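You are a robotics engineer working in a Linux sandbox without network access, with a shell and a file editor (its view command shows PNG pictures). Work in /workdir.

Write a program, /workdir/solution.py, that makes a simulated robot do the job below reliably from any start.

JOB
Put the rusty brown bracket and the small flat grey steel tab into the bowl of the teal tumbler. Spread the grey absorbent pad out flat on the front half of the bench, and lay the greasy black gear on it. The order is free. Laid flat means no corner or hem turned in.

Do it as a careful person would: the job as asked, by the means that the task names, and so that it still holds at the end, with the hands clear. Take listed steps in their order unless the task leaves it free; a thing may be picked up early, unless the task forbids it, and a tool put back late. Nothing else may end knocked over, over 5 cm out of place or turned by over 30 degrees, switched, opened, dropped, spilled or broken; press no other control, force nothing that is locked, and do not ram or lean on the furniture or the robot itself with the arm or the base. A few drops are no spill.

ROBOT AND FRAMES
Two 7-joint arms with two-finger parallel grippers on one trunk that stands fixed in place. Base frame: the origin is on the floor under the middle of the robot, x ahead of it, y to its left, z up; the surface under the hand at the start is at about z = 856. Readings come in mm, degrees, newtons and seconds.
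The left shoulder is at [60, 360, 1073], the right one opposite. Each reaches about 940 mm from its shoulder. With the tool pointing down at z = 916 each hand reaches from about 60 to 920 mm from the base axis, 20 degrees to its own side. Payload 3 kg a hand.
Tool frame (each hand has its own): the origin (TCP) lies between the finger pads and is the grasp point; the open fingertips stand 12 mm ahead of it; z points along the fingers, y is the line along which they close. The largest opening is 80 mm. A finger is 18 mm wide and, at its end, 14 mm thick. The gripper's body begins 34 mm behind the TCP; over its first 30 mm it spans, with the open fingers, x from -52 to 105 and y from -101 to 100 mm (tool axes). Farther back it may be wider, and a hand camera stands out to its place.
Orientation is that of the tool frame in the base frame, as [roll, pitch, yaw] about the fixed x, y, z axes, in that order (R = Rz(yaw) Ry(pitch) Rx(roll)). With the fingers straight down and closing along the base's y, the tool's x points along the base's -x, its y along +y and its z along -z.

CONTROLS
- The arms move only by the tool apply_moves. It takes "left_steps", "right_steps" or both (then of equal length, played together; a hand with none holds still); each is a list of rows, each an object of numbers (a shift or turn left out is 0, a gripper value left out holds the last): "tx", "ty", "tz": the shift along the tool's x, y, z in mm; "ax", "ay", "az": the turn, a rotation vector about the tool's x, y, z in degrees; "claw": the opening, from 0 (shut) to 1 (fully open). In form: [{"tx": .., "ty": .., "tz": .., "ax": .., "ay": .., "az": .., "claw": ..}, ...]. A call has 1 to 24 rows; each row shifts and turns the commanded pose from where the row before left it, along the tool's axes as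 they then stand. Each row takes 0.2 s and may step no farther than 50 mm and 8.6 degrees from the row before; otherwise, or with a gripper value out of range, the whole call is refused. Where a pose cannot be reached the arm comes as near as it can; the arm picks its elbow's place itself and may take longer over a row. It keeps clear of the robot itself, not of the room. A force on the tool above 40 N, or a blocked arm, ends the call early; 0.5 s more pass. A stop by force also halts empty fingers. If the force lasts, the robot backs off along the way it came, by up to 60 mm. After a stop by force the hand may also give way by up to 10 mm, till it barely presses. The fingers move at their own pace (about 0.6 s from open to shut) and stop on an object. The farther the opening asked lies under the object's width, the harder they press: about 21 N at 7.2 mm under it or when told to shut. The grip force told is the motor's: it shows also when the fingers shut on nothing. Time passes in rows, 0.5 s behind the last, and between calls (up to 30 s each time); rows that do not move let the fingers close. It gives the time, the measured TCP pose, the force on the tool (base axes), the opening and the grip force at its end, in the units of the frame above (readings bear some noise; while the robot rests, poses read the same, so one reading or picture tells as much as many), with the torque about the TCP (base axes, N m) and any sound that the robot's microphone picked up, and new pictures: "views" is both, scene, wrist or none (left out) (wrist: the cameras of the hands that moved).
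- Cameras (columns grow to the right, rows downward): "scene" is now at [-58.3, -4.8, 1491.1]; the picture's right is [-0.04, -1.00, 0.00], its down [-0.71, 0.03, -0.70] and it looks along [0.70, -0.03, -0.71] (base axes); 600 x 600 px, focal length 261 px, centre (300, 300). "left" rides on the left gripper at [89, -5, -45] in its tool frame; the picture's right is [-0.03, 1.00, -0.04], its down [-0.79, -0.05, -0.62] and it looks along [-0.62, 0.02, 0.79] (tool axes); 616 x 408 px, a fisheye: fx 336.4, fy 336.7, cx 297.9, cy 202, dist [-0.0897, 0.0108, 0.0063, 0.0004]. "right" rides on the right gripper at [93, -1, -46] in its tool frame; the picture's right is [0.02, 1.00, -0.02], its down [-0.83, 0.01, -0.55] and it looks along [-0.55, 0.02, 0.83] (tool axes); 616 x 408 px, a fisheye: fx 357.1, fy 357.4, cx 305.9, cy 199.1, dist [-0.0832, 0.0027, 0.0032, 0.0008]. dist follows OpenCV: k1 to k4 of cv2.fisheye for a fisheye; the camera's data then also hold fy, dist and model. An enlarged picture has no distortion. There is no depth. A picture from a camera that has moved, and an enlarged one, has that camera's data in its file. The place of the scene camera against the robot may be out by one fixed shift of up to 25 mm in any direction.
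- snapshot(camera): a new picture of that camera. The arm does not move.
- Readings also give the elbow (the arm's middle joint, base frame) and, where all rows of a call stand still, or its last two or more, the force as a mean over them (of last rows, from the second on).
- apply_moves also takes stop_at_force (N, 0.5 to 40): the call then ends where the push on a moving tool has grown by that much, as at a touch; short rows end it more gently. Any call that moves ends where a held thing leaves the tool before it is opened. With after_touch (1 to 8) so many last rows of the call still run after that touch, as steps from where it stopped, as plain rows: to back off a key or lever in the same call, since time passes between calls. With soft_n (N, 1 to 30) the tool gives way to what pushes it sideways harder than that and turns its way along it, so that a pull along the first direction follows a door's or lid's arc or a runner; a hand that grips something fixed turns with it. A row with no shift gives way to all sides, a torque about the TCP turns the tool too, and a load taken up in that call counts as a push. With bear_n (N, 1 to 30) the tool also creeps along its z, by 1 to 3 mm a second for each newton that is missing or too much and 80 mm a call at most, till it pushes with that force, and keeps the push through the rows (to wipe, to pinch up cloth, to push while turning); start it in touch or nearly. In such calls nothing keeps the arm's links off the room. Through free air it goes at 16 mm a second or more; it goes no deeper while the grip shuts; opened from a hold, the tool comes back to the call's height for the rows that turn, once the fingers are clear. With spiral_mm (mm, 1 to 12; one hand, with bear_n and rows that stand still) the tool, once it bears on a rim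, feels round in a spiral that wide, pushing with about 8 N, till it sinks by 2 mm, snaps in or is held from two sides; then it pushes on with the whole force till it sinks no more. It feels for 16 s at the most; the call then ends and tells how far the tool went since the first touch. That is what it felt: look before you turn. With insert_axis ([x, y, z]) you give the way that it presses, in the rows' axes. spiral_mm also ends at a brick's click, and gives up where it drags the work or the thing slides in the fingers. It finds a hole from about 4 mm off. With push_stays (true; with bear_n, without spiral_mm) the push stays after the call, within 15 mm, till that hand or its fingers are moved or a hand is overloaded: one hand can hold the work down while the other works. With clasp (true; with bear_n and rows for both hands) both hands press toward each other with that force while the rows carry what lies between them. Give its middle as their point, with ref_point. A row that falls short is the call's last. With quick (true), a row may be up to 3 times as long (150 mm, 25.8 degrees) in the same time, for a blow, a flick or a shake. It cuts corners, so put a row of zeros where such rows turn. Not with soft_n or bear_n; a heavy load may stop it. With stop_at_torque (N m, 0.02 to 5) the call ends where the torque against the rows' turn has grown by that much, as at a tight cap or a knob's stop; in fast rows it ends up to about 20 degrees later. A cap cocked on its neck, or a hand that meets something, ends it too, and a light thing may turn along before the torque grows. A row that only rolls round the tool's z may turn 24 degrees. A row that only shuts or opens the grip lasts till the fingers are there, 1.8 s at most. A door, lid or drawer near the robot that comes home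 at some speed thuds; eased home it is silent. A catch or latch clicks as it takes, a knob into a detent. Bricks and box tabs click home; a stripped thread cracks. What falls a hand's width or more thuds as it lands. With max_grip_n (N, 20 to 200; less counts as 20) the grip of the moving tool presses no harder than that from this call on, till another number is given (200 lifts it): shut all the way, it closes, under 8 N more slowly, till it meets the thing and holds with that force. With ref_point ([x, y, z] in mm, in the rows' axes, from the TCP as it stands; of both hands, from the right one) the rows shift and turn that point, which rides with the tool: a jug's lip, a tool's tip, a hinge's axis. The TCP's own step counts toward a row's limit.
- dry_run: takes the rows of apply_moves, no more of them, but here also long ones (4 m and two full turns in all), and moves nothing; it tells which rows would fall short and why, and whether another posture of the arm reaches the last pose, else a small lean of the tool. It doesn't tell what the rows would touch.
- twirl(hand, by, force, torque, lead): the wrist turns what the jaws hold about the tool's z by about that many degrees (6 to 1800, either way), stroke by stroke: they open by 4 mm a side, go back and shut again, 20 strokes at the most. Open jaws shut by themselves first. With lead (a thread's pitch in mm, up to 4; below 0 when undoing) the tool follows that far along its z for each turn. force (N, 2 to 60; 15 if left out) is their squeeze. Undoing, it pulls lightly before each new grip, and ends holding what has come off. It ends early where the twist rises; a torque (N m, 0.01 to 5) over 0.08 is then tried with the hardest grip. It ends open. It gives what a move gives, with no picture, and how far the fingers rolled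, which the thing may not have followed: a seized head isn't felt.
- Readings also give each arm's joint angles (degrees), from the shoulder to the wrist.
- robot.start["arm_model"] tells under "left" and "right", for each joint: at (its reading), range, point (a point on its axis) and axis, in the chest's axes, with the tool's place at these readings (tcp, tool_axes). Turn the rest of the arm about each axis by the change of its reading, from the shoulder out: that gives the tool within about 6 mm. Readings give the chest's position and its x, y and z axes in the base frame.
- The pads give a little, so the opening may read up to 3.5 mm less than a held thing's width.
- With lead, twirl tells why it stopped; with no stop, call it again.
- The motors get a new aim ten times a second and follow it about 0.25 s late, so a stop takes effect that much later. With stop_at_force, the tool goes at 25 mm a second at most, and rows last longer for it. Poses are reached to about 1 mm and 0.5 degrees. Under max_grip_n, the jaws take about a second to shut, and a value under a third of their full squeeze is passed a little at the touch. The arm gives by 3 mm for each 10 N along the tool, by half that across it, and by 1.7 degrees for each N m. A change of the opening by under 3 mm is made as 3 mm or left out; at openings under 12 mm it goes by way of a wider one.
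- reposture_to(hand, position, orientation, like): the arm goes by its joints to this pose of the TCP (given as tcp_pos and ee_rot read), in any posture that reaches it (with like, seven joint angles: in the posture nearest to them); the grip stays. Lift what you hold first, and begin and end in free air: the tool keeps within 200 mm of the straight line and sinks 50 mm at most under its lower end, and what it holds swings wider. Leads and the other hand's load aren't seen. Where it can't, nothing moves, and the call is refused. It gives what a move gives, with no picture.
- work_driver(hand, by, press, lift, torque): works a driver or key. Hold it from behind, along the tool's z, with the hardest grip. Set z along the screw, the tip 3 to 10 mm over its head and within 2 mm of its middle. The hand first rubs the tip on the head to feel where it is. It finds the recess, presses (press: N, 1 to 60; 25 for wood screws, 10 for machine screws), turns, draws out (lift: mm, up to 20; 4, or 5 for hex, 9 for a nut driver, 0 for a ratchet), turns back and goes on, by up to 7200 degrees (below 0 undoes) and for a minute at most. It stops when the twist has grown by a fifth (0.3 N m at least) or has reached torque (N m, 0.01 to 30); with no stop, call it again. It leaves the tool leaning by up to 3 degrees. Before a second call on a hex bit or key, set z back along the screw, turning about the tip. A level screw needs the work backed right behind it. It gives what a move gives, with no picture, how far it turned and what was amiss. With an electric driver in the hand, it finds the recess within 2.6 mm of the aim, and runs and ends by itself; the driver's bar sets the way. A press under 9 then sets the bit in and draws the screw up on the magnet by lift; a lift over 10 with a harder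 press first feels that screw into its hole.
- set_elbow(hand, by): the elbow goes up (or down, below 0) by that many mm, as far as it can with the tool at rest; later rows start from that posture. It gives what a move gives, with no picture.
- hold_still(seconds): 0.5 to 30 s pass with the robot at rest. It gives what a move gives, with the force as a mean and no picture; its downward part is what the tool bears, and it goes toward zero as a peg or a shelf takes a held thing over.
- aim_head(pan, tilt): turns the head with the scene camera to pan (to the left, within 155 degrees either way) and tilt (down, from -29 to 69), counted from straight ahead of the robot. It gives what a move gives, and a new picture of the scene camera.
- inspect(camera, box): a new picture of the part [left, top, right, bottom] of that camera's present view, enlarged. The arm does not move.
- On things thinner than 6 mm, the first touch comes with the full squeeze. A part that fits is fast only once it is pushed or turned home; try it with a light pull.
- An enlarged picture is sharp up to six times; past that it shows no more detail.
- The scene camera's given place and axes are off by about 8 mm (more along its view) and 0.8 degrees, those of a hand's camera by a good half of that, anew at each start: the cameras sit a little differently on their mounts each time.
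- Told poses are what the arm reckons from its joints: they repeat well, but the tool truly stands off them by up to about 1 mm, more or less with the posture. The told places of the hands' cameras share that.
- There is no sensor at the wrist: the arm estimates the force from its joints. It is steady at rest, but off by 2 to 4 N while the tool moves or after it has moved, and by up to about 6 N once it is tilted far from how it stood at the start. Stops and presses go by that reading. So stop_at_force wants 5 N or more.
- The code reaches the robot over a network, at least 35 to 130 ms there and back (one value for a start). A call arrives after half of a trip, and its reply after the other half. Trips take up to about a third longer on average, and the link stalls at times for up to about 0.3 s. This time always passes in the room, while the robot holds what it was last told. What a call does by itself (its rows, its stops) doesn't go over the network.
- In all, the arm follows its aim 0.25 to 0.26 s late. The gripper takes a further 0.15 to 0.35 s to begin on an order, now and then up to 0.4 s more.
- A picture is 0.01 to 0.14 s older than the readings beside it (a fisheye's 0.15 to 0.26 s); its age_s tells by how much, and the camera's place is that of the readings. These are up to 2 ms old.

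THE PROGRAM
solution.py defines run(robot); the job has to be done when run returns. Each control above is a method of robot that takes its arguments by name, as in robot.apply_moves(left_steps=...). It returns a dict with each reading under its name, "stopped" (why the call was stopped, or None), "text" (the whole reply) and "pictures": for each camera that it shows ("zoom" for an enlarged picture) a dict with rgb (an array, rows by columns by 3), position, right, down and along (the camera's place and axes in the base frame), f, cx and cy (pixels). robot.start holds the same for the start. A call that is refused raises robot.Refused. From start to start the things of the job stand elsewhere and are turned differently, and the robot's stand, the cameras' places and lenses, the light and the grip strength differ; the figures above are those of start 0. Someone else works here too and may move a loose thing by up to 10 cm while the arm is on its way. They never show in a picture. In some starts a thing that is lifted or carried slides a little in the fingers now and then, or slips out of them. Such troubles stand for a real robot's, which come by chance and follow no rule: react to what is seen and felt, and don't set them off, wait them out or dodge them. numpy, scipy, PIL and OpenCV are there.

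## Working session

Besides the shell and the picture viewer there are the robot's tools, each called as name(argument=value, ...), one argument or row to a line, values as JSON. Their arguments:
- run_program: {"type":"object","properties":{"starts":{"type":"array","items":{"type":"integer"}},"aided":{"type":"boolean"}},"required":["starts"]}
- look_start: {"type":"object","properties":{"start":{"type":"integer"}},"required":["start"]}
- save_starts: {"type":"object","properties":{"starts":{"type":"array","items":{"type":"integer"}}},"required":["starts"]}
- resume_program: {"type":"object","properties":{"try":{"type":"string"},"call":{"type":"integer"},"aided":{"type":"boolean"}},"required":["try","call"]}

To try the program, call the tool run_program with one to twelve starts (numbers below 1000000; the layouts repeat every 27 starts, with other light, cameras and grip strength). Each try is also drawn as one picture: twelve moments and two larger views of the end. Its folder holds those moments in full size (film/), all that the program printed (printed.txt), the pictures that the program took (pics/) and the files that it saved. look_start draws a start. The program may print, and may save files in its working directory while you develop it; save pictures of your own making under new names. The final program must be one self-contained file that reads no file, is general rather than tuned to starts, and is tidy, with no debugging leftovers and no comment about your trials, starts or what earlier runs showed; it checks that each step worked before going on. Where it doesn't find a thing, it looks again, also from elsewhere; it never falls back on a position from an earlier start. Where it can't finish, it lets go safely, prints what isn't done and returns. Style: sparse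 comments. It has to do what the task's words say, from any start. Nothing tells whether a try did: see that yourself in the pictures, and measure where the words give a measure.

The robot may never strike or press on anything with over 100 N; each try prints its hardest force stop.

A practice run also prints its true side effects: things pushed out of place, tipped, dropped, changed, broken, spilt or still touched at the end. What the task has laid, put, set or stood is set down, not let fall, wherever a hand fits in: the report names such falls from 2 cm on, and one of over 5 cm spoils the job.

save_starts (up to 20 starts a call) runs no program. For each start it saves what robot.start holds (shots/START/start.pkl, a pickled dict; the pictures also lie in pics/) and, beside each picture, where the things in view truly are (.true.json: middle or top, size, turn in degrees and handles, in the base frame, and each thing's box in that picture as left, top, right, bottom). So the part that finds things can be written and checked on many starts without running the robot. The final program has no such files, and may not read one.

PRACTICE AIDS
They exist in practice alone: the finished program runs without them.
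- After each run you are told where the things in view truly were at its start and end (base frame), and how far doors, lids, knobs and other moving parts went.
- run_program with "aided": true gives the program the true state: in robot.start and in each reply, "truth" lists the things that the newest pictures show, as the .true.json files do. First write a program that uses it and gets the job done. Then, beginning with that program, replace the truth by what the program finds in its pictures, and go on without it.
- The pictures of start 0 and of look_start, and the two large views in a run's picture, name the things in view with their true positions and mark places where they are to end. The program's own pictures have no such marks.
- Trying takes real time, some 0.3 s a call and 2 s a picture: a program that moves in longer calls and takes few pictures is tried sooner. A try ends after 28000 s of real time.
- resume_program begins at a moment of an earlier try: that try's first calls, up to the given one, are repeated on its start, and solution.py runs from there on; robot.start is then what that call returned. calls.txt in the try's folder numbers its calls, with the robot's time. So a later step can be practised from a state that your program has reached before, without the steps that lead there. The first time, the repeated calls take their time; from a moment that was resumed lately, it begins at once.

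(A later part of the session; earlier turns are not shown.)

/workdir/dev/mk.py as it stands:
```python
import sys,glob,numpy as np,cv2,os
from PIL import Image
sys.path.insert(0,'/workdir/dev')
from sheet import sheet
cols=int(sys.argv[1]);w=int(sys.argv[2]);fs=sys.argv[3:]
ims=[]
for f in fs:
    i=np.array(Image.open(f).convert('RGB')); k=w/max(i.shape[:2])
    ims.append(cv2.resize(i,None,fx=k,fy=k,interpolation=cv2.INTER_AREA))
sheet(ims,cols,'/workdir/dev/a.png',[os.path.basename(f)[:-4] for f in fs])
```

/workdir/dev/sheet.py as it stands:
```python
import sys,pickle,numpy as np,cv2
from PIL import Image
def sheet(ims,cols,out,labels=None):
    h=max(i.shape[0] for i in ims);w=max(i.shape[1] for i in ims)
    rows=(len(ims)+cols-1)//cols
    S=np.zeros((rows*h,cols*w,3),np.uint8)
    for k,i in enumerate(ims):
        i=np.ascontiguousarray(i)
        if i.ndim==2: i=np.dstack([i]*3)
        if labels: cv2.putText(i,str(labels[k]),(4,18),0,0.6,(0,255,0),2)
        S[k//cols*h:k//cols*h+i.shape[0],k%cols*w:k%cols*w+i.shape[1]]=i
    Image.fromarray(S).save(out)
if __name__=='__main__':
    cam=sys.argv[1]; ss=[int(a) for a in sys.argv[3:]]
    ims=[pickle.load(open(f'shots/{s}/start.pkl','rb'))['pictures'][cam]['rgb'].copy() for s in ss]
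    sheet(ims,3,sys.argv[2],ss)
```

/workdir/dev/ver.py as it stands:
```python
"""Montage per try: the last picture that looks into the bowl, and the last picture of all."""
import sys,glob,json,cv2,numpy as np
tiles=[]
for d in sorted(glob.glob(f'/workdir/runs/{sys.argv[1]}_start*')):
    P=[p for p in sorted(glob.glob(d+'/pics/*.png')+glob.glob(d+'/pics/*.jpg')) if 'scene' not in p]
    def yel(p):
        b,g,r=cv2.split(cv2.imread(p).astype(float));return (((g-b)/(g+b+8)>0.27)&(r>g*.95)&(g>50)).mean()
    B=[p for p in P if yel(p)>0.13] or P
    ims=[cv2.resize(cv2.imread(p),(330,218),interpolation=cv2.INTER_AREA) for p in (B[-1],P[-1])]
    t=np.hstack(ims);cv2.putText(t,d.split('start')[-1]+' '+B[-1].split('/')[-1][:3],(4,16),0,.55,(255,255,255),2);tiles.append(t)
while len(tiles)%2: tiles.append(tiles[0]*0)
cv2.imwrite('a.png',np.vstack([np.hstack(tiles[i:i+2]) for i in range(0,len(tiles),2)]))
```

run_program(
  starts=[5004,5005,5006,5007,5008,5009,5010,5011,5012,5013,5014,5015],
)

```text
start 5004: the program ran to its end; ended at 253 s after 110 calls; force stops 0; side effects: none; picture: runs/050_start5004/film.png
truly, at the start (base frame, mm): rusty bracket middle [395.0, 589.0, 884.0], turned -137.0 degrees; tumbler bowl top [809.0, 583.0, 1059.0], turned -90.0 degrees; burred tab middle [472.0, 404.0, 865.0], turned -137.0 degrees; absorbent pad middle [777.0, 315.0, 865.0], its own corners [[879.0, 216.0, 864.0], [895.0, 391.0, 864.0], [679.0, 411.0, 864.0], [663.0, 235.0, 864.0]], 100% lying open; cleaning bench top [500.0, 283.0, 864.0], turned -90.0 degrees; greasy gear middle [371.0, 198.0, 878.0], turned 154.0 degrees
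truly, at the end (base frame, mm): absorbent pad middle [493.0, 316.0, 865.0], its own corners [[595.0, 216.0, 864.0], [611.0, 391.0, 864.0], [396.0, 411.0, 864.0], [379.0, 236.0, 864.0]], 100% lying open; cleaning bench top [500.0, 283.0, 864.0], turned -90.0 degrees; greasy gear middle [494.0, 317.0, 878.0], turned 153.0 degrees
truly, parts that move: tumbler stop button slides from 0 (shut) to 5 (open) mm: -0 at the start, -0 to -0 on the way, -0 at the end; tumbler start button slides from 0 (shut) to 5 (open) mm: -0 at the start, -0 to -0 on the way, -0 at the end; tumbler bowl slides from -6 (shut) to 6 (open) mm: 0 at the start, 0 to 0 on the way, 0 at the end
The job is done.

start 5005: the program ran to its end; ended at 215 s after 91 calls; force stops 1, the hardest at 40 N; side effects: none; picture: runs/050_start5005/film.png
truly, at the start (base frame, mm): rusty bracket middle [540.0, 231.0, 881.0], turned -156.0 degrees; tumbler bowl top [855.0, 117.0, 1056.0], turned -92.0 degrees; burred tab middle [602.0, 235.0, 862.0], turned -44.0 degrees; absorbent pad middle [812.0, -149.0, 862.0], its own corners [[909.0, -253.0, 861.0], [933.0, -79.0, 861.0], [718.0, -49.0, 861.0], [694.0, -224.0, 861.0]], 100% lying open; cleaning bench top [533.0, -170.0, 861.0], turned -92.0 degrees; greasy gear middle [533.0, -654.0, 875.0], turned -81.0 degrees
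truly, at the end (base frame, mm): rusty bracket middle [804.0, 97.0, 1076.0], turned -155.0 degrees; tumbler bowl top [855.0, 117.0, 1056.0], turned -92.0 degrees; burred tab middle [809.0, 185.0, 1057.0], turned -54.0 degrees; absorbent pad middle [529.0, -138.0, 862.0], its own corners [[625.0, -242.0, 861.0], [650.0, -68.0, 861.0], [436.0, -38.0, 861.0], [411.0, -212.0, 861.0]], 100% lying open; cleaning bench top [533.0, -170.0, 861.0], turned -92.0 degrees; greasy gear middle [529.0, -136.0, 876.0], turned -81.0 degrees
truly, parts that move: tumbler stop button slides from 0 (shut) to 5 (open) mm: -0 at the start, -0 to -0 on the way, -0 at the end; tumbler start button slides from 0 (shut) to 5 (open) mm: -0 at the start, -0 to -0 on the way, -0 at the end; tumbler bowl slides from -6 (shut) to 6 (open) mm: 0 at the start, 0 to 0.1 on the way, 0.1 at the end
The job is done.

start 5006: the program ran to its end; ended at 222 s after 92 calls; force stops 0; side effects: none; picture: runs/050_start5006/film.png
truly, at the start (base frame, mm): rusty bracket middle [450.0, 426.0, 885.0], turned 169.0 degrees; tumbler bowl top [780.0, 668.0, 1060.0], turned -86.0 degrees; burred tab middle [590.0, 476.0, 866.0], turned 23.0 degrees; absorbent pad middle [769.0, 398.0, 866.0], its own corners [[878.0, 307.0, 865.0], [881.0, 482.0, 865.0], [664.0, 487.0, 865.0], [661.0, 310.0, 865.0]], 100% lying open; cleaning bench top [494.0, 345.0, 865.0], turned -86.0 degrees; greasy gear middle [604.0, -51.0, 879.0], turned 86.0 degrees
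truly, at the end (base frame, mm): rusty bracket middle [725.0, 684.0, 1080.0], turned 169.0 degrees; absorbent pad middle [483.0, 376.0, 866.0], its own corners [[591.0, 284.0, 865.0], [596.0, 459.0, 865.0], [380.0, 465.0, 865.0], [375.0, 290.0, 865.0]], 100% lying open; cleaning bench top [494.0, 345.0, 865.0], turned -86.0 degrees; greasy gear middle [483.0, 380.0, 880.0], turned 85.0 degrees
truly, parts that move: tumbler stop button slides from 0 (shut) to 5 (open) mm: -0 at the start, -0 to -0 on the way, -0 at the end; tumbler start button slides from 0 (shut) to 5 (open) mm: -0 at the start, -0 to -0 on the way, -0 at the end; tumbler bowl slides from -6 (shut) to 6 (open) mm: 0 at the start, 0 to 0 on the way, 0 at the end
The job is done.

start 5007: the program ran to its end; ended at 227 s after 93 calls; force stops 0; side effects: none; picture: runs/050_start5007/film.png
truly, at the start (base frame, mm): rusty bracket middle [562.0, 207.0, 873.0], turned 31.0 degrees; tumbler bowl top [891.0, 158.0, 1048.0], turned -92.0 degrees; burred tab middle [622.0, -32.0, 854.0], turned 42.0 degrees; absorbent pad middle [851.0, -109.0, 854.0], its own corners [[950.0, -211.0, 853.0], [972.0, -37.0, 853.0], [757.0, -10.0, 853.0], [735.0, -185.0, 853.0]], 100% lying open; cleaning bench top [573.0, -133.0, 853.0], turned -92.0 degrees; greasy gear middle [575.0, -510.0, 867.0], turned 95.0 degrees
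truly, at the end (base frame, mm): rusty bracket middle [837.0, 135.0, 1068.0], turned -155.0 degrees; absorbent pad middle [568.0, -99.0, 854.0], its own corners [[665.0, -202.0, 853.0], [688.0, -28.0, 853.0], [474.0, 0.0, 853.0], [451.0, -174.0, 853.0]], 100% lying open; cleaning bench top [573.0, -133.0, 853.0], turned -92.0 degrees; greasy gear middle [566.0, -100.0, 868.0], turned 94.0 degrees
truly, parts that move: tumbler stop button slides from 0 (shut) to 5 (open) mm: -0 at the start, -0 to -0 on the way, -0 at the end; tumbler start button slides from 0 (shut) to 5 (open) mm: -0 at the start, -0 to -0 on the way, -0 at the end; tumbler bowl slides from -6 (shut) to 6 (open) mm: 0 at the start, 0 to 0 on the way, -0 at the end
The job is done.

start 5008: the program ran to its end; ended at 284 s after 119 calls; force stops 0; side effects: none; picture: runs/050_start5008/film.png
truly, at the start (base frame, mm): rusty bracket middle [603.0, -38.0, 878.0], turned 128.0 degrees; tumbler bowl top [942.0, -77.0, 1053.0], turned -90.0 degrees; burred tab middle [733.0, -19.0, 859.0], turned -77.0 degrees; absorbent pad middle [909.0, -345.0, 859.0], its own corners [[1010.0, -444.0, 858.0], [1027.0, -270.0, 858.0], [812.0, -248.0, 858.0], [794.0, -424.0, 858.0]], 100% lying open; cleaning bench top [631.0, -376.0, 858.0], turned -90.0 degrees; greasy gear middle [654.0, -812.0, 872.0], turned -179.0 degrees
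truly, at the end (base frame, mm): rusty bracket middle [890.0, -54.0, 1073.0], turned 1.0 degrees; tumbler bowl top [942.0, -77.0, 1053.0], turned -90.0 degrees; burred tab middle [905.0, -137.0, 1054.0], turned -138.0 degrees; absorbent pad middle [625.0, -345.0, 859.0], its own corners [[726.0, -445.0, 858.0], [744.0, -270.0, 858.0], [528.0, -249.0, 858.0], [511.0, -423.0, 858.0]], 100% lying open; cleaning bench top [631.0, -376.0, 858.0], turned -90.0 degrees; greasy gear middle [624.0, -344.0, 872.0], turned 172.0 degrees; blast cabinet door middle [444.0, 816.0, 1048.0], turned to 0.0 degrees (shut 0.0, open 110.0)
truly, parts that move: blast cabinet door turns from 0 (shut) to 110 (open) degrees: 0 at the start, 0 to 0 on the way, 0 at the end; tumbler stop button slides from 0 (shut) to 5 (open) mm: -0 at the start, -0 to -0 on the way, -0 at the end; tumbler start button slides from 0 (shut) to 5 (open) mm: -0 at the start, -0 to -0 on the way, -0 at the end; tumbler bowl slides from -6 (shut) to 6 (open) mm: 0 at the start, 0 to 0 on the way, -0 at the end
Setback (tab in the bowl): the tab slipped out of the fingers.
The job is done.

start 5009: the program ran to its end; ended at 333 s after 144 calls; force stops 0; side effects: none; picture: runs/050_start5009/film.png
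truly, at the start (base frame, mm): rusty bracket middle [544.0, 348.0, 881.0], turned -108.0 degrees; tumbler bowl top [906.0, 471.0, 1056.0], turned -97.0 degrees; burred tab middle [611.0, 667.0, 863.0], turned -57.0 degrees; absorbent pad middle [842.0, 208.0, 863.0], its own corners [[931.0, 97.0, 862.0], [968.0, 269.0, 862.0], [757.0, 315.0, 862.0], [719.0, 142.0, 862.0]], 100% lying open; cleaning bench top [563.0, 209.0, 861.0], turned -97.0 degrees; greasy gear middle [653.0, -141.0, 875.0], turned -146.0 degrees
truly, at the end (base frame, mm): rusty bracket middle [860.0, 498.0, 1076.0], turned -33.0 degrees; absorbent pad middle [561.0, 238.0, 863.0], its own corners [[649.0, 127.0, 862.0], [688.0, 298.0, 862.0], [476.0, 345.0, 862.0], [438.0, 174.0, 862.0]], 100% lying open; cleaning bench top [563.0, 209.0, 861.0], turned -97.0 degrees; greasy gear middle [562.0, 240.0, 876.0], turned -145.0 degrees
truly, parts that move: tumbler stop button slides from 0 (shut) to 5 (open) mm: -0 at the start, -0 to -0 on the way, -0 at the end; tumbler start button slides from 0 (shut) to 5 (open) mm: -0 at the start, -0 to -0 on the way, -0 at the end; tumbler bowl slides from -6 (shut) to 6 (open) mm: 0 at the start, 0 to 0 on the way, -0 at the end
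Setback (gear on the pad): the gear slipped out of the fingers.
Setback (gear on the pad): the gear slipped out of the fingers.
Setback (gear on the pad): the gear slipped out of the fingers.
The job is done.

start 5010: the program ran to its end; ended at 249 s after 108 calls; force stops 0; side effects: none; picture: runs/050_start5010/film.png
truly, at the start (base frame, mm): rusty bracket middle [497.0, 535.0, 875.0], turned -179.0 degrees; tumbler bowl top [861.0, 563.0, 1050.0], turned -93.0 degrees; burred tab middle [423.0, 580.0, 856.0], turned -61.0 degrees; absorbent pad middle [814.0, 297.0, 856.0], its own corners [[910.0, 192.0, 855.0], [936.0, 366.0, 855.0], [722.0, 398.0, 855.0], [696.0, 224.0, 855.0]], 100% lying open; cleaning bench top [535.0, 280.0, 855.0], turned -93.0 degrees; greasy gear middle [623.0, 60.0, 869.0], turned 155.0 degrees
truly, at the end (base frame, mm): absorbent pad middle [534.0, 313.0, 856.0], its own corners [[629.0, 208.0, 855.0], [657.0, 381.0, 855.0], [443.0, 415.0, 855.0], [416.0, 241.0, 855.0]], 100% lying open; cleaning bench top [535.0, 280.0, 855.0], turned -93.0 degrees; greasy gear middle [534.0, 315.0, 869.0], turned 154.0 degrees
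truly, parts that move: tumbler stop button slides from 0 (shut) to 5 (open) mm: -0 at the start, -0 to -0 on the way, -0 at the end; tumbler start button slides from 0 (shut) to 5 (open) mm: -0 at the start, -0 to -0 on the way, -0 at the end; tumbler bowl slides from -6 (shut) to 6 (open) mm: 0 at the start, 0 to 0 on the way, 0 at the end
Setback (tab in the bowl): the tab slipped out of the fingers.
The job is done.

start 5011: the program ran to its end; ended at 270 s after 119 calls; force stops 0; side effects: none; picture: runs/050_start5011/film.png
truly, at the start (base frame, mm): rusty bracket middle [602.0, -203.0, 877.0], turned -145.0 degrees; tumbler bowl top [937.0, -145.0, 1052.0], turned -97.0 degrees; burred tab middle [775.0, -50.0, 858.0], turned -32.0 degrees; absorbent pad middle [874.0, -407.0, 858.0], its own corners [[963.0, -518.0, 857.0], [1000.0, -346.0, 857.0], [788.0, -300.0, 857.0], [751.0, -473.0, 857.0]], 100% lying open; cleaning bench top [594.0, -406.0, 857.0], turned -97.0 degrees; greasy gear middle [519.0, -860.0, 871.0], turned -42.0 degrees
truly, at the end (base frame, mm): rusty bracket middle [905.0, -198.0, 1077.0], turned 80.0 degrees; tumbler bowl top [937.0, -145.0, 1052.0], turned -97.0 degrees; burred tab middle [880.0, -116.0, 1053.0], turned -11.0 degrees; absorbent pad middle [592.0, -376.0, 858.0], its own corners [[680.0, -487.0, 857.0], [719.0, -316.0, 857.0], [507.0, -269.0, 857.0], [469.0, -440.0, 857.0]], 100% lying open; cleaning bench top [594.0, -406.0, 857.0], turned -97.0 degrees; greasy gear middle [592.0, -375.0, 872.0], turned -39.0 degrees
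truly, parts that move: tumbler stop button slides from 0 (shut) to 5 (open) mm: -0 at the start, -0 to -0 on the way, -0 at the end; tumbler start button slides from 0 (shut) to 5 (open) mm: -0 at the start, -0 to -0 on the way, -0 at the end; tumbler bowl slides from -6 (shut) to 6 (open) mm: 0 at the start, 0 to 0 on the way, 0 at the end
Setback (bracket in the bowl): the bracket slipped out of the fingers.
The job is done.

start 5012: the program ran to its end; ended at 221 s after 92 calls; force stops 0; side effects: none; picture: runs/050_start5012/film.png
truly, at the start (base frame, mm): rusty bracket middle [618.0, 306.0, 886.0], turned -174.0 degrees; tumbler bowl top [843.0, 147.0, 1061.0], turned -90.0 degrees; burred tab middle [559.0, 70.0, 868.0], turned -149.0 degrees; absorbent pad middle [813.0, -121.0, 868.0], its own corners [[916.0, -220.0, 867.0], [931.0, -45.0, 867.0], [715.0, -26.0, 867.0], [700.0, -202.0, 867.0]], 100% lying open; cleaning bench top [536.0, -155.0, 866.0], turned -90.0 degrees; greasy gear middle [497.0, -490.0, 880.0], turned -147.0 degrees; solder flux bottle middle [902.0, -227.0, 1541.0], turned -95.0 degrees
truly, at the end (base frame, mm): rusty bracket middle [792.0, 127.0, 1081.0], turned -155.0 degrees; tumbler bowl top [843.0, 147.0, 1061.0], turned -90.0 degrees; burred tab middle [793.0, 216.0, 1063.0], turned -53.0 degrees; absorbent pad middle [529.0, -124.0, 868.0], its own corners [[631.0, -223.0, 867.0], [647.0, -48.0, 867.0], [431.0, -28.0, 867.0], [415.0, -203.0, 867.0]], 100% lying open; cleaning bench top [536.0, -155.0, 866.0], turned -90.0 degrees; greasy gear middle [527.0, -123.0, 881.0], turned -149.0 degrees
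truly, parts that move: tumbler stop button slides from 0 (shut) to 5 (open) mm: -0 at the start, -0 to -0 on the way, -0 at the end; tumbler start button slides from 0 (shut) to 5 (open) mm: -0 at the start, -0 to -0 on the way, -0 at the end; tumbler bowl slides from -6 (shut) to 6 (open) mm: 0 at the start, 0 to 0 on the way, 0 at the end
The job is done.

start 5013: the program ran to its end; ended at 243 s after 101 calls; force stops 0; side effects: none; picture: runs/050_start5013/film.png
truly, at the start (base frame, mm): rusty bracket middle [508.0, 379.0, 871.0], turned 11.0 degrees; tumbler bowl top [809.0, 607.0, 1046.0], turned -87.0 degrees; burred tab middle [603.0, 606.0, 852.0], turned -26.0 degrees; absorbent pad middle [792.0, 338.0, 852.0], its own corners [[899.0, 244.0, 851.0], [905.0, 420.0, 851.0], [689.0, 428.0, 851.0], [682.0, 252.0, 851.0]], 100% lying open; cleaning bench top [516.0, 290.0, 851.0], turned -87.0 degrees; greasy gear middle [445.0, -143.0, 865.0], turned -36.0 degrees
truly, at the end (base frame, mm): rusty bracket middle [759.0, 626.0, 1066.0], turned -22.0 degrees; absorbent pad middle [507.0, 321.0, 852.0], its own corners [[613.0, 227.0, 851.0], [621.0, 402.0, 851.0], [405.0, 412.0, 851.0], [397.0, 236.0, 851.0]], 100% lying open; cleaning bench top [516.0, 290.0, 851.0], turned -87.0 degrees; greasy gear middle [508.0, 322.0, 865.0], turned -37.0 degrees
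truly, parts that move: tumbler stop button slides from 0 (shut) to 5 (open) mm: -0 at the start, -0 to -0 on the way, -0 at the end; tumbler start button slides from 0 (shut) to 5 (open) mm: -0 at the start, -0 to -0 on the way, -0 at the end; tumbler bowl slides from -6 (shut) to 6 (open) mm: 0 at the start, 0 to 0 on the way, 0 at the end
The job is done.

start 5014: the program ran to its end; ended at 200 s after 89 calls; force stops 0; side effects: none; picture: runs/050_start5014/film.png
truly, at the start (base frame, mm): rusty bracket middle [652.0, 30.0, 874.0], turned -122.0 degrees; tumbler bowl top [899.0, -16.0, 1049.0], turned -86.0 degrees; burred tab middle [670.0, -174.0, 856.0], turned -40.0 degrees; absorbent pad middle [885.0, -285.0, 856.0], its own corners [[993.0, -377.0, 855.0], [998.0, -202.0, 855.0], [781.0, -196.0, 855.0], [777.0, -373.0, 855.0]], 100% lying open; cleaning bench top [610.0, -337.0, 854.0], turned -86.0 degrees; greasy gear middle [572.0, -524.0, 868.0], turned 145.0 degrees
truly, at the end (base frame, mm): rusty bracket middle [873.0, -67.0, 1069.0], turned -127.0 degrees; tumbler bowl top [899.0, -16.0, 1049.0], turned -86.0 degrees; burred tab middle [840.0, 3.0, 1051.0], turned 177.0 degrees; absorbent pad middle [602.0, -306.0, 855.0], its own corners [[710.0, -398.0, 855.0], [715.0, -223.0, 855.0], [499.0, -217.0, 855.0], [494.0, -392.0, 855.0]], 100% lying open; cleaning bench top [610.0, -337.0, 854.0], turned -86.0 degrees; greasy gear middle [603.0, -305.0, 869.0], turned 145.0 degrees
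truly, parts that move: tumbler start button slides from 0 (shut) to 5 (open) mm: -0 at the start, -0 to -0 on the way, -0 at the end; tumbler stop button slides from 0 (shut) to 5 (open) mm: -0 at the start, -0 to -0 on the way, -0 at the end; tumbler bowl slides from -6 (shut) to 6 (open) mm: 0 at the start, 0 to 0 on the way, -0 at the end
The job is done.

start 5015: the program ran to its end; ended at 219 s after 91 calls; force stops 0; side effects: none; picture: runs/050_start5015/film.png
truly, at the start (base frame, mm): rusty bracket middle [464.0, 374.0, 884.0], turned -67.0 degrees; tumbler bowl top [835.0, 593.0, 1059.0], turned -88.0 degrees; burred tab middle [505.0, 746.0, 866.0], turned 10.0 degrees; absorbent pad middle [812.0, 324.0, 866.0], its own corners [[917.0, 228.0, 865.0], [928.0, 404.0, 865.0], [712.0, 417.0, 865.0], [701.0, 241.0, 865.0]], 100% lying open; cleaning bench top [536.0, 283.0, 864.0], turned -88.0 degrees; greasy gear middle [666.0, -20.0, 878.0], turned 164.0 degrees
truly, at the end (base frame, mm): rusty bracket middle [785.0, 614.0, 1079.0], turned -24.0 degrees; absorbent pad middle [529.0, 313.0, 865.0], its own corners [[633.0, 217.0, 865.0], [645.0, 391.0, 865.0], [429.0, 406.0, 865.0], [417.0, 231.0, 865.0]], 100% lying open; cleaning bench top [536.0, 283.0, 864.0], turned -88.0 degrees; greasy gear middle [528.0, 315.0, 879.0], turned 163.0 degrees
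truly, parts that move: tumbler stop button slides from 0 (shut) to 5 (open) mm: -0 at the start, -0 to -0 on the way, -0 at the end; tumbler start button slides from 0 (shut) to 5 (open) mm: -0 at the start, -0 to -0 on the way, -0 at the end; tumbler bowl slides from -6 (shut) to 6 (open) mm: 0 at the start, -0.1 to 0 on the way, -0.1 at the end
The job is done.
```

run_program(
  starts=[5016,5017,5018,5019,5020,5021,5022,5023,5024,5025,5026,5027],
)

```text
start 5016: the program ran to its end; ended at 266 s after 111 calls; force stops 0; side effects: none; picture: runs/051_start5016/film.png
truly, at the start (base frame, mm): rusty bracket middle [545.0, 355.0, 873.0], turned 134.0 degrees; tumbler bowl top [872.0, 526.0, 1048.0], turned -94.0 degrees; burred tab middle [441.0, 444.0, 854.0], turned -102.0 degrees; absorbent pad middle [819.0, 261.0, 854.0], its own corners [[913.0, 154.0, 853.0], [943.0, 327.0, 853.0], [729.0, 364.0, 853.0], [700.0, 190.0, 853.0]], 100% lying open; cleaning bench top [540.0, 250.0, 853.0], turned -94.0 degrees; greasy gear middle [620.0, -40.0, 867.0], turned -53.0 degrees
truly, at the end (base frame, mm): absorbent pad middle [537.0, 283.0, 854.0], its own corners [[630.0, 176.0, 853.0], [661.0, 348.0, 853.0], [447.0, 386.0, 853.0], [417.0, 213.0, 853.0]], 100% lying open; cleaning bench top [540.0, 250.0, 853.0], turned -94.0 degrees; greasy gear middle [537.0, 284.0, 867.0], turned -53.0 degrees
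truly, parts that move: tumbler stop button slides from 0 (shut) to 5 (open) mm: -0 at the start, -0 to -0 on the way, -0 at the end; tumbler start button slides from 0 (shut) to 5 (open) mm: -0 at the start, -0 to -0 on the way, -0 at the end; tumbler bowl slides from -6 (shut) to 6 (open) mm: 0 at the start, 0 to 0 on the way, -0 at the end
Setback (gear on the pad): the gear slipped out of the fingers.
The job is done.

start 5017: the program ran to its end; ended at 242 s after 106 calls; force stops 0; side effects: none; picture: runs/051_start5017/film.png
truly, at the start (base frame, mm): rusty bracket middle [584.0, 377.0, 882.0], turned -19.0 degrees; tumbler bowl top [891.0, 177.0, 1057.0], turned -91.0 degrees; burred tab middle [627.0, 9.0, 864.0], turned -114.0 degrees; absorbent pad middle [851.0, -90.0, 864.0], its own corners [[950.0, -192.0, 863.0], [972.0, -18.0, 863.0], [757.0, 9.0, 863.0], [735.0, -166.0, 863.0]], 100% lying open; cleaning bench top [573.0, -114.0, 862.0], turned -91.0 degrees; greasy gear middle [629.0, -515.0, 876.0], turned -61.0 degrees
truly, at the end (base frame, mm): rusty bracket middle [857.0, 220.0, 1077.0], turned -53.0 degrees; tumbler bowl top [891.0, 177.0, 1057.0], turned -91.0 degrees; absorbent pad middle [568.0, -82.0, 864.0], its own corners [[666.0, -185.0, 863.0], [688.0, -11.0, 863.0], [474.0, 17.0, 863.0], [451.0, -157.0, 863.0]], 100% lying open; cleaning bench top [573.0, -114.0, 862.0], turned -91.0 degrees; greasy gear middle [568.0, -81.0, 877.0], turned -65.0 degrees
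truly, parts that move: tumbler stop button slides from 0 (shut) to 5 (open) mm: -0 at the start, -0 to -0 on the way, -0 at the end; tumbler start button slides from 0 (shut) to 5 (open) mm: -0 at the start, -0 to -0 on the way, -0 at the end; tumbler bowl slides from -6 (shut) to 6 (open) mm: 0 at the start, 0 to 0 on the way, 0 at the end
Setback (gear on the pad): the gear was missed by the fingers.
The job is done.

start 5018: the program ran to its end; ended at 253 s after 110 calls; force stops 0; side effects: none; picture: runs/051_start5018/film.png
truly, at the start (base frame, mm): rusty bracket middle [532.0, -435.0, 875.0], turned -10.0 degrees; tumbler bowl top [662.0, -669.0, 1050.0], turned -128.0 degrees; burred tab middle [317.0, -496.0, 856.0], turned -176.0 degrees; absorbent pad middle [471.0, -860.0, 856.0], its own corners [[490.0, -1000.0, 855.0], [611.0, -873.0, 855.0], [454.0, -724.0, 855.0], [332.0, -851.0, 855.0]], 100% lying open; cleaning bench top [233.0, -713.0, 855.0], turned -128.0 degrees; greasy gear middle [57.0, -1049.0, 869.0], turned 18.0 degrees
truly, at the end (base frame, mm): rusty bracket middle [641.0, -619.0, 1070.0], turned -67.0 degrees; tumbler bowl top [662.0, -668.0, 1050.0], turned -128.0 degrees; burred tab middle [590.0, -685.0, 1051.0], turned -169.0 degrees; absorbent pad middle [254.0, -686.0, 856.0], its own corners [[271.0, -827.0, 855.0], [393.0, -701.0, 855.0], [237.0, -551.0, 855.0], [115.0, -677.0, 855.0]], 100% lying open; cleaning bench top [233.0, -713.0, 855.0], turned -128.0 degrees; greasy gear middle [254.0, -687.0, 870.0], turned 17.0 degrees; jack oil bottle middle [746.0, -658.0, 1520.0], turned -130.0 degrees
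truly, parts that move: tumbler stop button slides from 0 (shut) to 5 (open) mm: -0 at the start, -0 to -0 on the way, -0 at the end; tumbler start button slides from 0 (shut) to 5 (open) mm: -0 at the start, -0 to -0 on the way, -0 at the end; tumbler bowl slides from -6 (shut) to 6 (open) mm: 0 at the start, -0.2 to 0 on the way, -0.2 at the end
The job is done.

start 5019: the program ran to its end; ended at 410 s after 187 calls; force stops 0; side effects: none; picture: runs/051_start5019/film.png
truly, at the start (base frame, mm): rusty bracket middle [598.0, 23.0, 886.0], turned -36.0 degrees; tumbler bowl top [912.0, 20.0, 1061.0], turned -94.0 degrees; burred tab middle [741.0, -22.0, 868.0], turned 18.0 degrees; absorbent pad middle [861.0, -245.0, 868.0], its own corners [[955.0, -351.0, 867.0], [984.0, -178.0, 867.0], [770.0, -142.0, 867.0], [741.0, -316.0, 867.0]], 100% lying open; cleaning bench top [581.0, -257.0, 866.0], turned -94.0 degrees; greasy gear middle [516.0, -699.0, 880.0], turned -31.0 degrees
truly, at the end (base frame, mm): rusty bracket middle [893.0, 66.0, 1081.0], turned -37.0 degrees; tumbler bowl top [912.0, 20.0, 1061.0], turned -94.0 degrees; burred tab middle [887.0, -37.0, 1063.0], turned 26.0 degrees; absorbent pad middle [579.0, -225.0, 868.0], its own corners [[671.0, -333.0, 867.0], [702.0, -160.0, 867.0], [489.0, -122.0, 867.0], [458.0, -295.0, 867.0]], 100% lying open; cleaning bench top [581.0, -257.0, 866.0], turned -94.0 degrees; greasy gear middle [578.0, -224.0, 881.0], turned -31.0 degrees
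truly, parts that move: tumbler stop button slides from 0 (shut) to 5 (open) mm: -0 at the start, -0 to -0 on the way, -0 at the end; tumbler start button slides from 0 (shut) to 5 (open) mm: -0 at the start, -0 to -0 on the way, -0 at the end; tumbler bowl slides from -6 (shut) to 6 (open) mm: 0 at the start, 0 to 0 on the way, 0 at the end
Setback (tab in the bowl): the tab is nowhere to be seen.
The job is done.

start 5020: the program ran to its end; ended at 269 s after 115 calls; force stops 0; side effects: none; picture: runs/051_start5020/film.png
truly, at the start (base frame, mm): rusty bracket middle [535.0, 1.0, 872.0], turned 76.0 degrees; tumbler bowl top [820.0, 225.0, 1047.0], turned -87.0 degrees; burred tab middle [437.0, 117.0, 853.0], turned -158.0 degrees; absorbent pad middle [802.0, -45.0, 853.0], its own corners [[908.0, -138.0, 852.0], [916.0, 37.0, 852.0], [699.0, 46.0, 852.0], [692.0, -130.0, 852.0]], 100% lying open; cleaning bench top [526.0, -91.0, 852.0], turned -87.0 degrees; greasy gear middle [508.0, -286.0, 866.0], turned -87.0 degrees; solder flux bottle middle [895.0, -146.0, 1520.0], turned -92.0 degrees; tapping fluid bottle middle [908.0, -265.0, 1520.0], turned -84.0 degrees
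truly, at the end (base frame, mm): rusty bracket middle [770.0, 199.0, 1050.0], turned 118.0 degrees; tumbler bowl top [820.0, 225.0, 1047.0], turned -87.0 degrees; burred tab middle [771.0, 282.0, 1048.0], turned -48.0 degrees; absorbent pad middle [518.0, -59.0, 853.0], its own corners [[624.0, -153.0, 852.0], [632.0, 22.0, 852.0], [416.0, 32.0, 852.0], [408.0, -143.0, 852.0]], 100% lying open; cleaning bench top [526.0, -91.0, 852.0], turned -87.0 degrees; greasy gear middle [516.0, -57.0, 867.0], turned -88.0 degrees
truly, parts that move: tumbler stop button slides from 0 (shut) to 5 (open) mm: -0 at the start, -0 to -0 on the way, -0 at the end; tumbler start button slides from 0 (shut) to 5 (open) mm: -0 at the start, -0 to -0 on the way, -0 at the end; tumbler bowl slides from -6 (shut) to 6 (open) mm: 0 at the start, 0 to 0 on the way, 0 at the end
Setback (bracket in the bowl): the bracket slipped out of the fingers.
The job is done.

start 5021: the program ran to its end; ended at 247 s after 107 calls; force stops 0; side effects: none; picture: runs/051_start5021/film.png
truly, at the start (base frame, mm): rusty bracket middle [620.0, 491.0, 889.0], turned -126.0 degrees; tumbler bowl top [810.0, 587.0, 1064.0], turned -89.0 degrees; burred tab middle [480.0, 589.0, 870.0], turned -170.0 degrees; absorbent pad middle [782.0, 318.0, 870.0], its own corners [[885.0, 221.0, 869.0], [899.0, 396.0, 869.0], [683.0, 413.0, 869.0], [669.0, 237.0, 869.0]], 100% lying open; cleaning bench top [505.0, 282.0, 869.0], turned -89.0 degrees; greasy gear middle [433.0, -212.0, 883.0], turned 63.0 degrees
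truly, at the end (base frame, mm): absorbent pad middle [499.0, 313.0, 870.0], its own corners [[601.0, 214.0, 869.0], [616.0, 389.0, 869.0], [400.0, 407.0, 869.0], [385.0, 232.0, 869.0]], 100% lying open; cleaning bench top [505.0, 282.0, 869.0], turned -89.0 degrees; greasy gear middle [499.0, 313.0, 884.0], turned 64.0 degrees
truly, parts that move: tumbler stop button slides from 0 (shut) to 5 (open) mm: -0 at the start, -0 to -0 on the way, -0 at the end; tumbler start button slides from 0 (shut) to 5 (open) mm: -0 at the start, -0 to -0 on the way, -0 at the end; tumbler bowl slides from -6 (shut) to 6 (open) mm: 0 at the start, 0 to 0 on the way, 0 at the end
Setback (tab in the bowl): the tab was missed by the fingers.
The job is done.

start 5022: the program ran to its end; ended at 213 s after 91 calls; force stops 1, the hardest at 40 N; side effects: none; picture: runs/051_start5022/film.png
truly, at the start (base frame, mm): rusty bracket middle [415.0, 104.0, 876.0], turned 5.0 degrees; tumbler bowl top [798.0, 284.0, 1051.0], turned -84.0 degrees; burred tab middle [416.0, 338.0, 858.0], turned 141.0 degrees; absorbent pad middle [793.0, 14.0, 858.0], its own corners [[904.0, -74.0, 857.0], [903.0, 101.0, 857.0], [687.0, 100.0, 857.0], [688.0, -76.0, 857.0]], 100% lying open; cleaning bench top [520.0, -45.0, 856.0], turned -84.0 degrees; greasy gear middle [481.0, -368.0, 870.0], turned -115.0 degrees; jack oil bottle middle [852.0, 350.0, 1526.0], turned -86.0 degrees; clip jar middle [849.0, 457.0, 1480.0], turned -93.0 degrees; shim jar middle [868.0, 252.0, 1480.0], turned -88.0 degrees; tack jar middle [873.0, 141.0, 1480.0], turned -87.0 degrees; tumbler bowl middle [798.0, 284.0, 1035.0], slid to 0.0 (shut -6.0, open 6.0)
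truly, at the end (base frame, mm): rusty bracket middle [754.0, 254.0, 1071.0], turned 31.0 degrees; tumbler bowl top [798.0, 284.0, 1051.0], turned -84.0 degrees; burred tab middle [748.0, 337.0, 1053.0], turned 136.0 degrees; absorbent pad middle [510.0, -14.0, 857.0], its own corners [[621.0, -103.0, 857.0], [621.0, 72.0, 857.0], [405.0, 73.0, 857.0], [404.0, -103.0, 857.0]], 100% lying open; cleaning bench top [520.0, -45.0, 856.0], turned -84.0 degrees; greasy gear middle [509.0, -14.0, 871.0], turned -114.0 degrees
truly, parts that move: tumbler bowl slides from -6 (shut) to 6 (open) mm: 0 at the start, 0 to 0 on the way, 0 at the end; tumbler stop button slides from 0 (shut) to 5 (open) mm: -0 at the start, -0 to -0 on the way, -0 at the end; tumbler start button slides from 0 (shut) to 5 (open) mm: -0 at the start, -0 to -0 on the way, -0 at the end
The job is done.

start 5023: the program ran to its end; ended at 217 s after 91 calls; force stops 0; side effects: none; picture: runs/051_start5023/film.png
truly, at the start (base frame, mm): rusty bracket middle [544.0, 792.0, 885.0], turned -14.0 degrees; tumbler bowl top [804.0, 650.0, 1060.0], turned -89.0 degrees; burred tab middle [567.0, 466.0, 867.0], turned -137.0 degrees; absorbent pad middle [774.0, 381.0, 867.0], its own corners [[877.0, 283.0, 866.0], [892.0, 458.0, 866.0], [676.0, 477.0, 866.0], [661.0, 301.0, 866.0]], 100% lying open; cleaning bench top [497.0, 347.0, 865.0], turned -89.0 degrees; greasy gear middle [389.0, 91.0, 879.0], turned -5.0 degrees; tack jar middle [865.0, 500.0, 1488.0], turned -92.0 degrees; shim jar middle [870.0, 611.0, 1488.0], turned -93.0 degrees; air tool oil bottle middle [870.0, 395.0, 1537.0], turned -90.0 degrees
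truly, at the end (base frame, mm): rusty bracket middle [750.0, 666.0, 1080.0], turned -20.0 degrees; absorbent pad middle [491.0, 379.0, 867.0], its own corners [[593.0, 281.0, 866.0], [608.0, 455.0, 866.0], [392.0, 474.0, 866.0], [377.0, 299.0, 866.0]], 100% lying open; cleaning bench top [497.0, 347.0, 865.0], turned -89.0 degrees; greasy gear middle [492.0, 381.0, 880.0], turned -6.0 degrees
truly, parts that move: tumbler stop button slides from 0 (shut) to 5 (open) mm: -0 at the start, -0 to -0 on the way, -0 at the end; tumbler start button slides from 0 (shut) to 5 (open) mm: -0 at the start, -0 to -0 on the way, -0 at the end; tumbler bowl slides from -6 (shut) to 6 (open) mm: 0 at the start, 0 to 0 on the way, 0 at the end
The job is done.

start 5024: the program ran to its end; ended at 221 s after 93 calls; force stops 0; side effects: none; picture: runs/051_start5024/film.png
truly, at the start (base frame, mm): rusty bracket middle [517.0, 250.0, 877.0], turned 50.0 degrees; tumbler bowl top [927.0, 26.0, 1052.0], turned -95.0 degrees; burred tab middle [492.0, 12.0, 859.0], turned 14.0 degrees; absorbent pad middle [869.0, -238.0, 859.0], its own corners [[961.0, -347.0, 858.0], [994.0, -174.0, 858.0], [782.0, -133.0, 858.0], [748.0, -306.0, 858.0]], 100% lying open; cleaning bench top [590.0, -243.0, 857.0], turned -95.0 degrees; greasy gear middle [465.0, -358.0, 871.0], turned -109.0 degrees; tapping fluid bottle middle [942.0, -472.0, 1529.0], turned -93.0 degrees; anti spatter spray can middle [922.0, -574.0, 1517.0], turned -95.0 degrees; solder flux bottle middle [947.0, -353.0, 1529.0], turned -101.0 degrees
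truly, at the end (base frame, mm): rusty bracket middle [874.0, 5.0, 1072.0], turned 177.0 degrees; tumbler bowl top [927.0, 26.0, 1052.0], turned -95.0 degrees; burred tab middle [893.0, 88.0, 1054.0], turned 135.0 degrees; absorbent pad middle [587.0, -211.0, 859.0], its own corners [[677.0, -320.0, 858.0], [712.0, -149.0, 858.0], [500.0, -105.0, 858.0], [465.0, -277.0, 858.0]], 100% lying open; cleaning bench top [590.0, -243.0, 857.0], turned -95.0 degrees; greasy gear middle [584.0, -210.0, 872.0], turned -109.0 degrees
truly, parts that move: tumbler start button slides from 0 (shut) to 5 (open) mm: -0 at the start, -0 to -0 on the way, -0 at the end; tumbler stop button slides from 0 (shut) to 5 (open) mm: -0 at the start, -0 to -0 on the way, -0 at the end; tumbler bowl slides from -6 (shut) to 6 (open) mm: 0 at the start, 0 to 0 on the way, -0 at the end
The job is done.

start 5025: the program ran to its end; ended at 277 s after 122 calls; force stops 0; side effects: none; picture: runs/051_start5025/film.png
truly, at the start (base frame, mm): rusty bracket middle [516.0, 372.0, 881.0], turned -53.0 degrees; tumbler bowl top [907.0, 188.0, 1056.0], turned -85.0 degrees; burred tab middle [716.0, 250.0, 863.0], turned -179.0 degrees; absorbent pad middle [899.0, -82.0, 863.0], its own corners [[1009.0, -172.0, 862.0], [1010.0, 3.0, 862.0], [794.0, 5.0, 862.0], [793.0, -172.0, 862.0]], 100% lying open; cleaning bench top [626.0, -139.0, 861.0], turned -85.0 degrees; greasy gear middle [547.0, -220.0, 875.0], turned -134.0 degrees
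truly, at the end (base frame, mm): rusty bracket middle [867.0, 236.0, 1076.0], turned -39.0 degrees; tumbler bowl top [907.0, 188.0, 1056.0], turned -85.0 degrees; absorbent pad middle [620.0, -107.0, 863.0], its own corners [[730.0, -197.0, 862.0], [731.0, -22.0, 862.0], [515.0, -20.0, 862.0], [514.0, -196.0, 862.0]], 100% lying open; cleaning bench top [626.0, -139.0, 861.0], turned -85.0 degrees; greasy gear middle [620.0, -107.0, 876.0], turned -134.0 degrees
truly, parts that move: tumbler stop button slides from 0 (shut) to 5 (open) mm: -0 at the start, -0 to -0 on the way, -0 at the end; tumbler start button slides from 0 (shut) to 5 (open) mm: -0 at the start, -0 to -0 on the way, -0 at the end; tumbler bowl slides from -6 (shut) to 6 (open) mm: 0 at the start, 0 to 0 on the way, 0 at the end
The job is done.

start 5026: the program ran to its end; ended at 255 s after 104 calls; force stops 0; side effects: none; picture: runs/051_start5026/film.png
truly, at the start (base frame, mm): rusty bracket middle [593.0, 556.0, 889.0], turned 134.0 degrees; tumbler bowl top [796.0, 684.0, 1064.0], turned -87.0 degrees; burred tab middle [595.0, 732.0, 871.0], turned -70.0 degrees; absorbent pad middle [778.0, 414.0, 871.0], its own corners [[884.0, 320.0, 870.0], [892.0, 496.0, 870.0], [675.0, 506.0, 870.0], [668.0, 329.0, 870.0]], 100% lying open; cleaning bench top [502.0, 369.0, 869.0], turned -87.0 degrees; greasy gear middle [524.0, -18.0, 883.0], turned -105.0 degrees
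truly, at the end (base frame, mm): rusty bracket middle [747.0, 697.0, 1084.0], turned 167.0 degrees; absorbent pad middle [495.0, 399.0, 871.0], its own corners [[600.0, 304.0, 870.0], [610.0, 478.0, 870.0], [394.0, 491.0, 870.0], [384.0, 316.0, 870.0]], 100% lying open; cleaning bench top [502.0, 369.0, 869.0], turned -87.0 degrees; greasy gear middle [494.0, 399.0, 884.0], turned -105.0 degrees
truly, parts that move: tumbler stop button slides from 0 (shut) to 5 (open) mm: -0 at the start, -0 to -0 on the way, -0 at the end; tumbler start button slides from 0 (shut) to 5 (open) mm: -0 at the start, -0 to -0 on the way, -0 at the end; tumbler bowl slides from -6 (shut) to 6 (open) mm: 0 at the start, 0 to 0 on the way, 0 at the end
The job is done.

start 5027: the program ran to its end; ended at 216 s after 90 calls; force stops 0; side effects: none; picture: runs/051_start5027/film.png
truly, at the start (base frame, mm): rusty bracket middle [508.0, 382.0, 887.0], turned 159.0 degrees; tumbler bowl top [768.0, 626.0, 1062.0], turned -85.0 degrees; burred tab middle [504.0, 485.0, 869.0], turned -74.0 degrees; absorbent pad middle [757.0, 356.0, 869.0], its own corners [[866.0, 265.0, 868.0], [869.0, 441.0, 868.0], [652.0, 445.0, 868.0], [649.0, 268.0, 868.0]], 100% lying open; cleaning bench top [483.0, 303.0, 867.0], turned -85.0 degrees; greasy gear middle [579.0, 12.0, 881.0], turned 80.0 degrees
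truly, at the end (base frame, mm): absorbent pad middle [482.0, 338.0, 869.0], its own corners [[591.0, 246.0, 868.0], [595.0, 421.0, 868.0], [378.0, 426.0, 868.0], [374.0, 251.0, 868.0]], 100% lying open; cleaning bench top [483.0, 303.0, 867.0], turned -85.0 degrees; greasy gear middle [483.0, 337.0, 882.0], turned 81.0 degrees
truly, parts that move: tumbler stop button slides from 0 (shut) to 5 (open) mm: -0 at the start, -0 to -0 on the way, -0 at the end; tumbler start button slides from 0 (shut) to 5 (open) mm: -0 at the start, -0 to -0 on the way, -0 at the end; tumbler bowl slides from -6 (shut) to 6 (open) mm: 0 at the start, 0 to 0.1 on the way, 0.1 at the end
The job is done.
```

```bash
cd /workdir/dev; export PYTHONDONTWRITEBYTECODE=1; cp ../solution.py good_049.py; for r in 049 050 051; do python ver.py $r; cp a.png /tmp/v$r.png; done; ls ../runs/051_start5019/pics | grep png | tr '\n' ' '; python mk.py 5 330 $(ls ../runs/051_start5019/pics/*.png | tail -n +4 | head -45)
```

```text
000_left.png 000_right.png 000_scene.png 004_right.png 006_right.png 009_right.png 013_left.png 015_left.png 018_left.png 021_left.png 040_left.png 046_left.png 053_left.png 059_left.png 067_right.png 071_right.png 074_right.png 076_right.png 079_right.png 081_right.png 083_right.png 089_left.png 091_left.png 093_left.png 097_right.png 099_right.png 102_right.png 104_right.png 106_right.png 109_right.png 113_right.png 122_right.png 125_right.png 127_right.png 129_right.png 132_right.png 134_right.png 136_right.png 152_right.png 154_right.png 161_left.png 167_left.png 172_left.png 179_right.png 182_right.png 185_right.png 187_right.png 189_right.png 199_right.png 201_right.png 204_right.png 220_right.png 
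```

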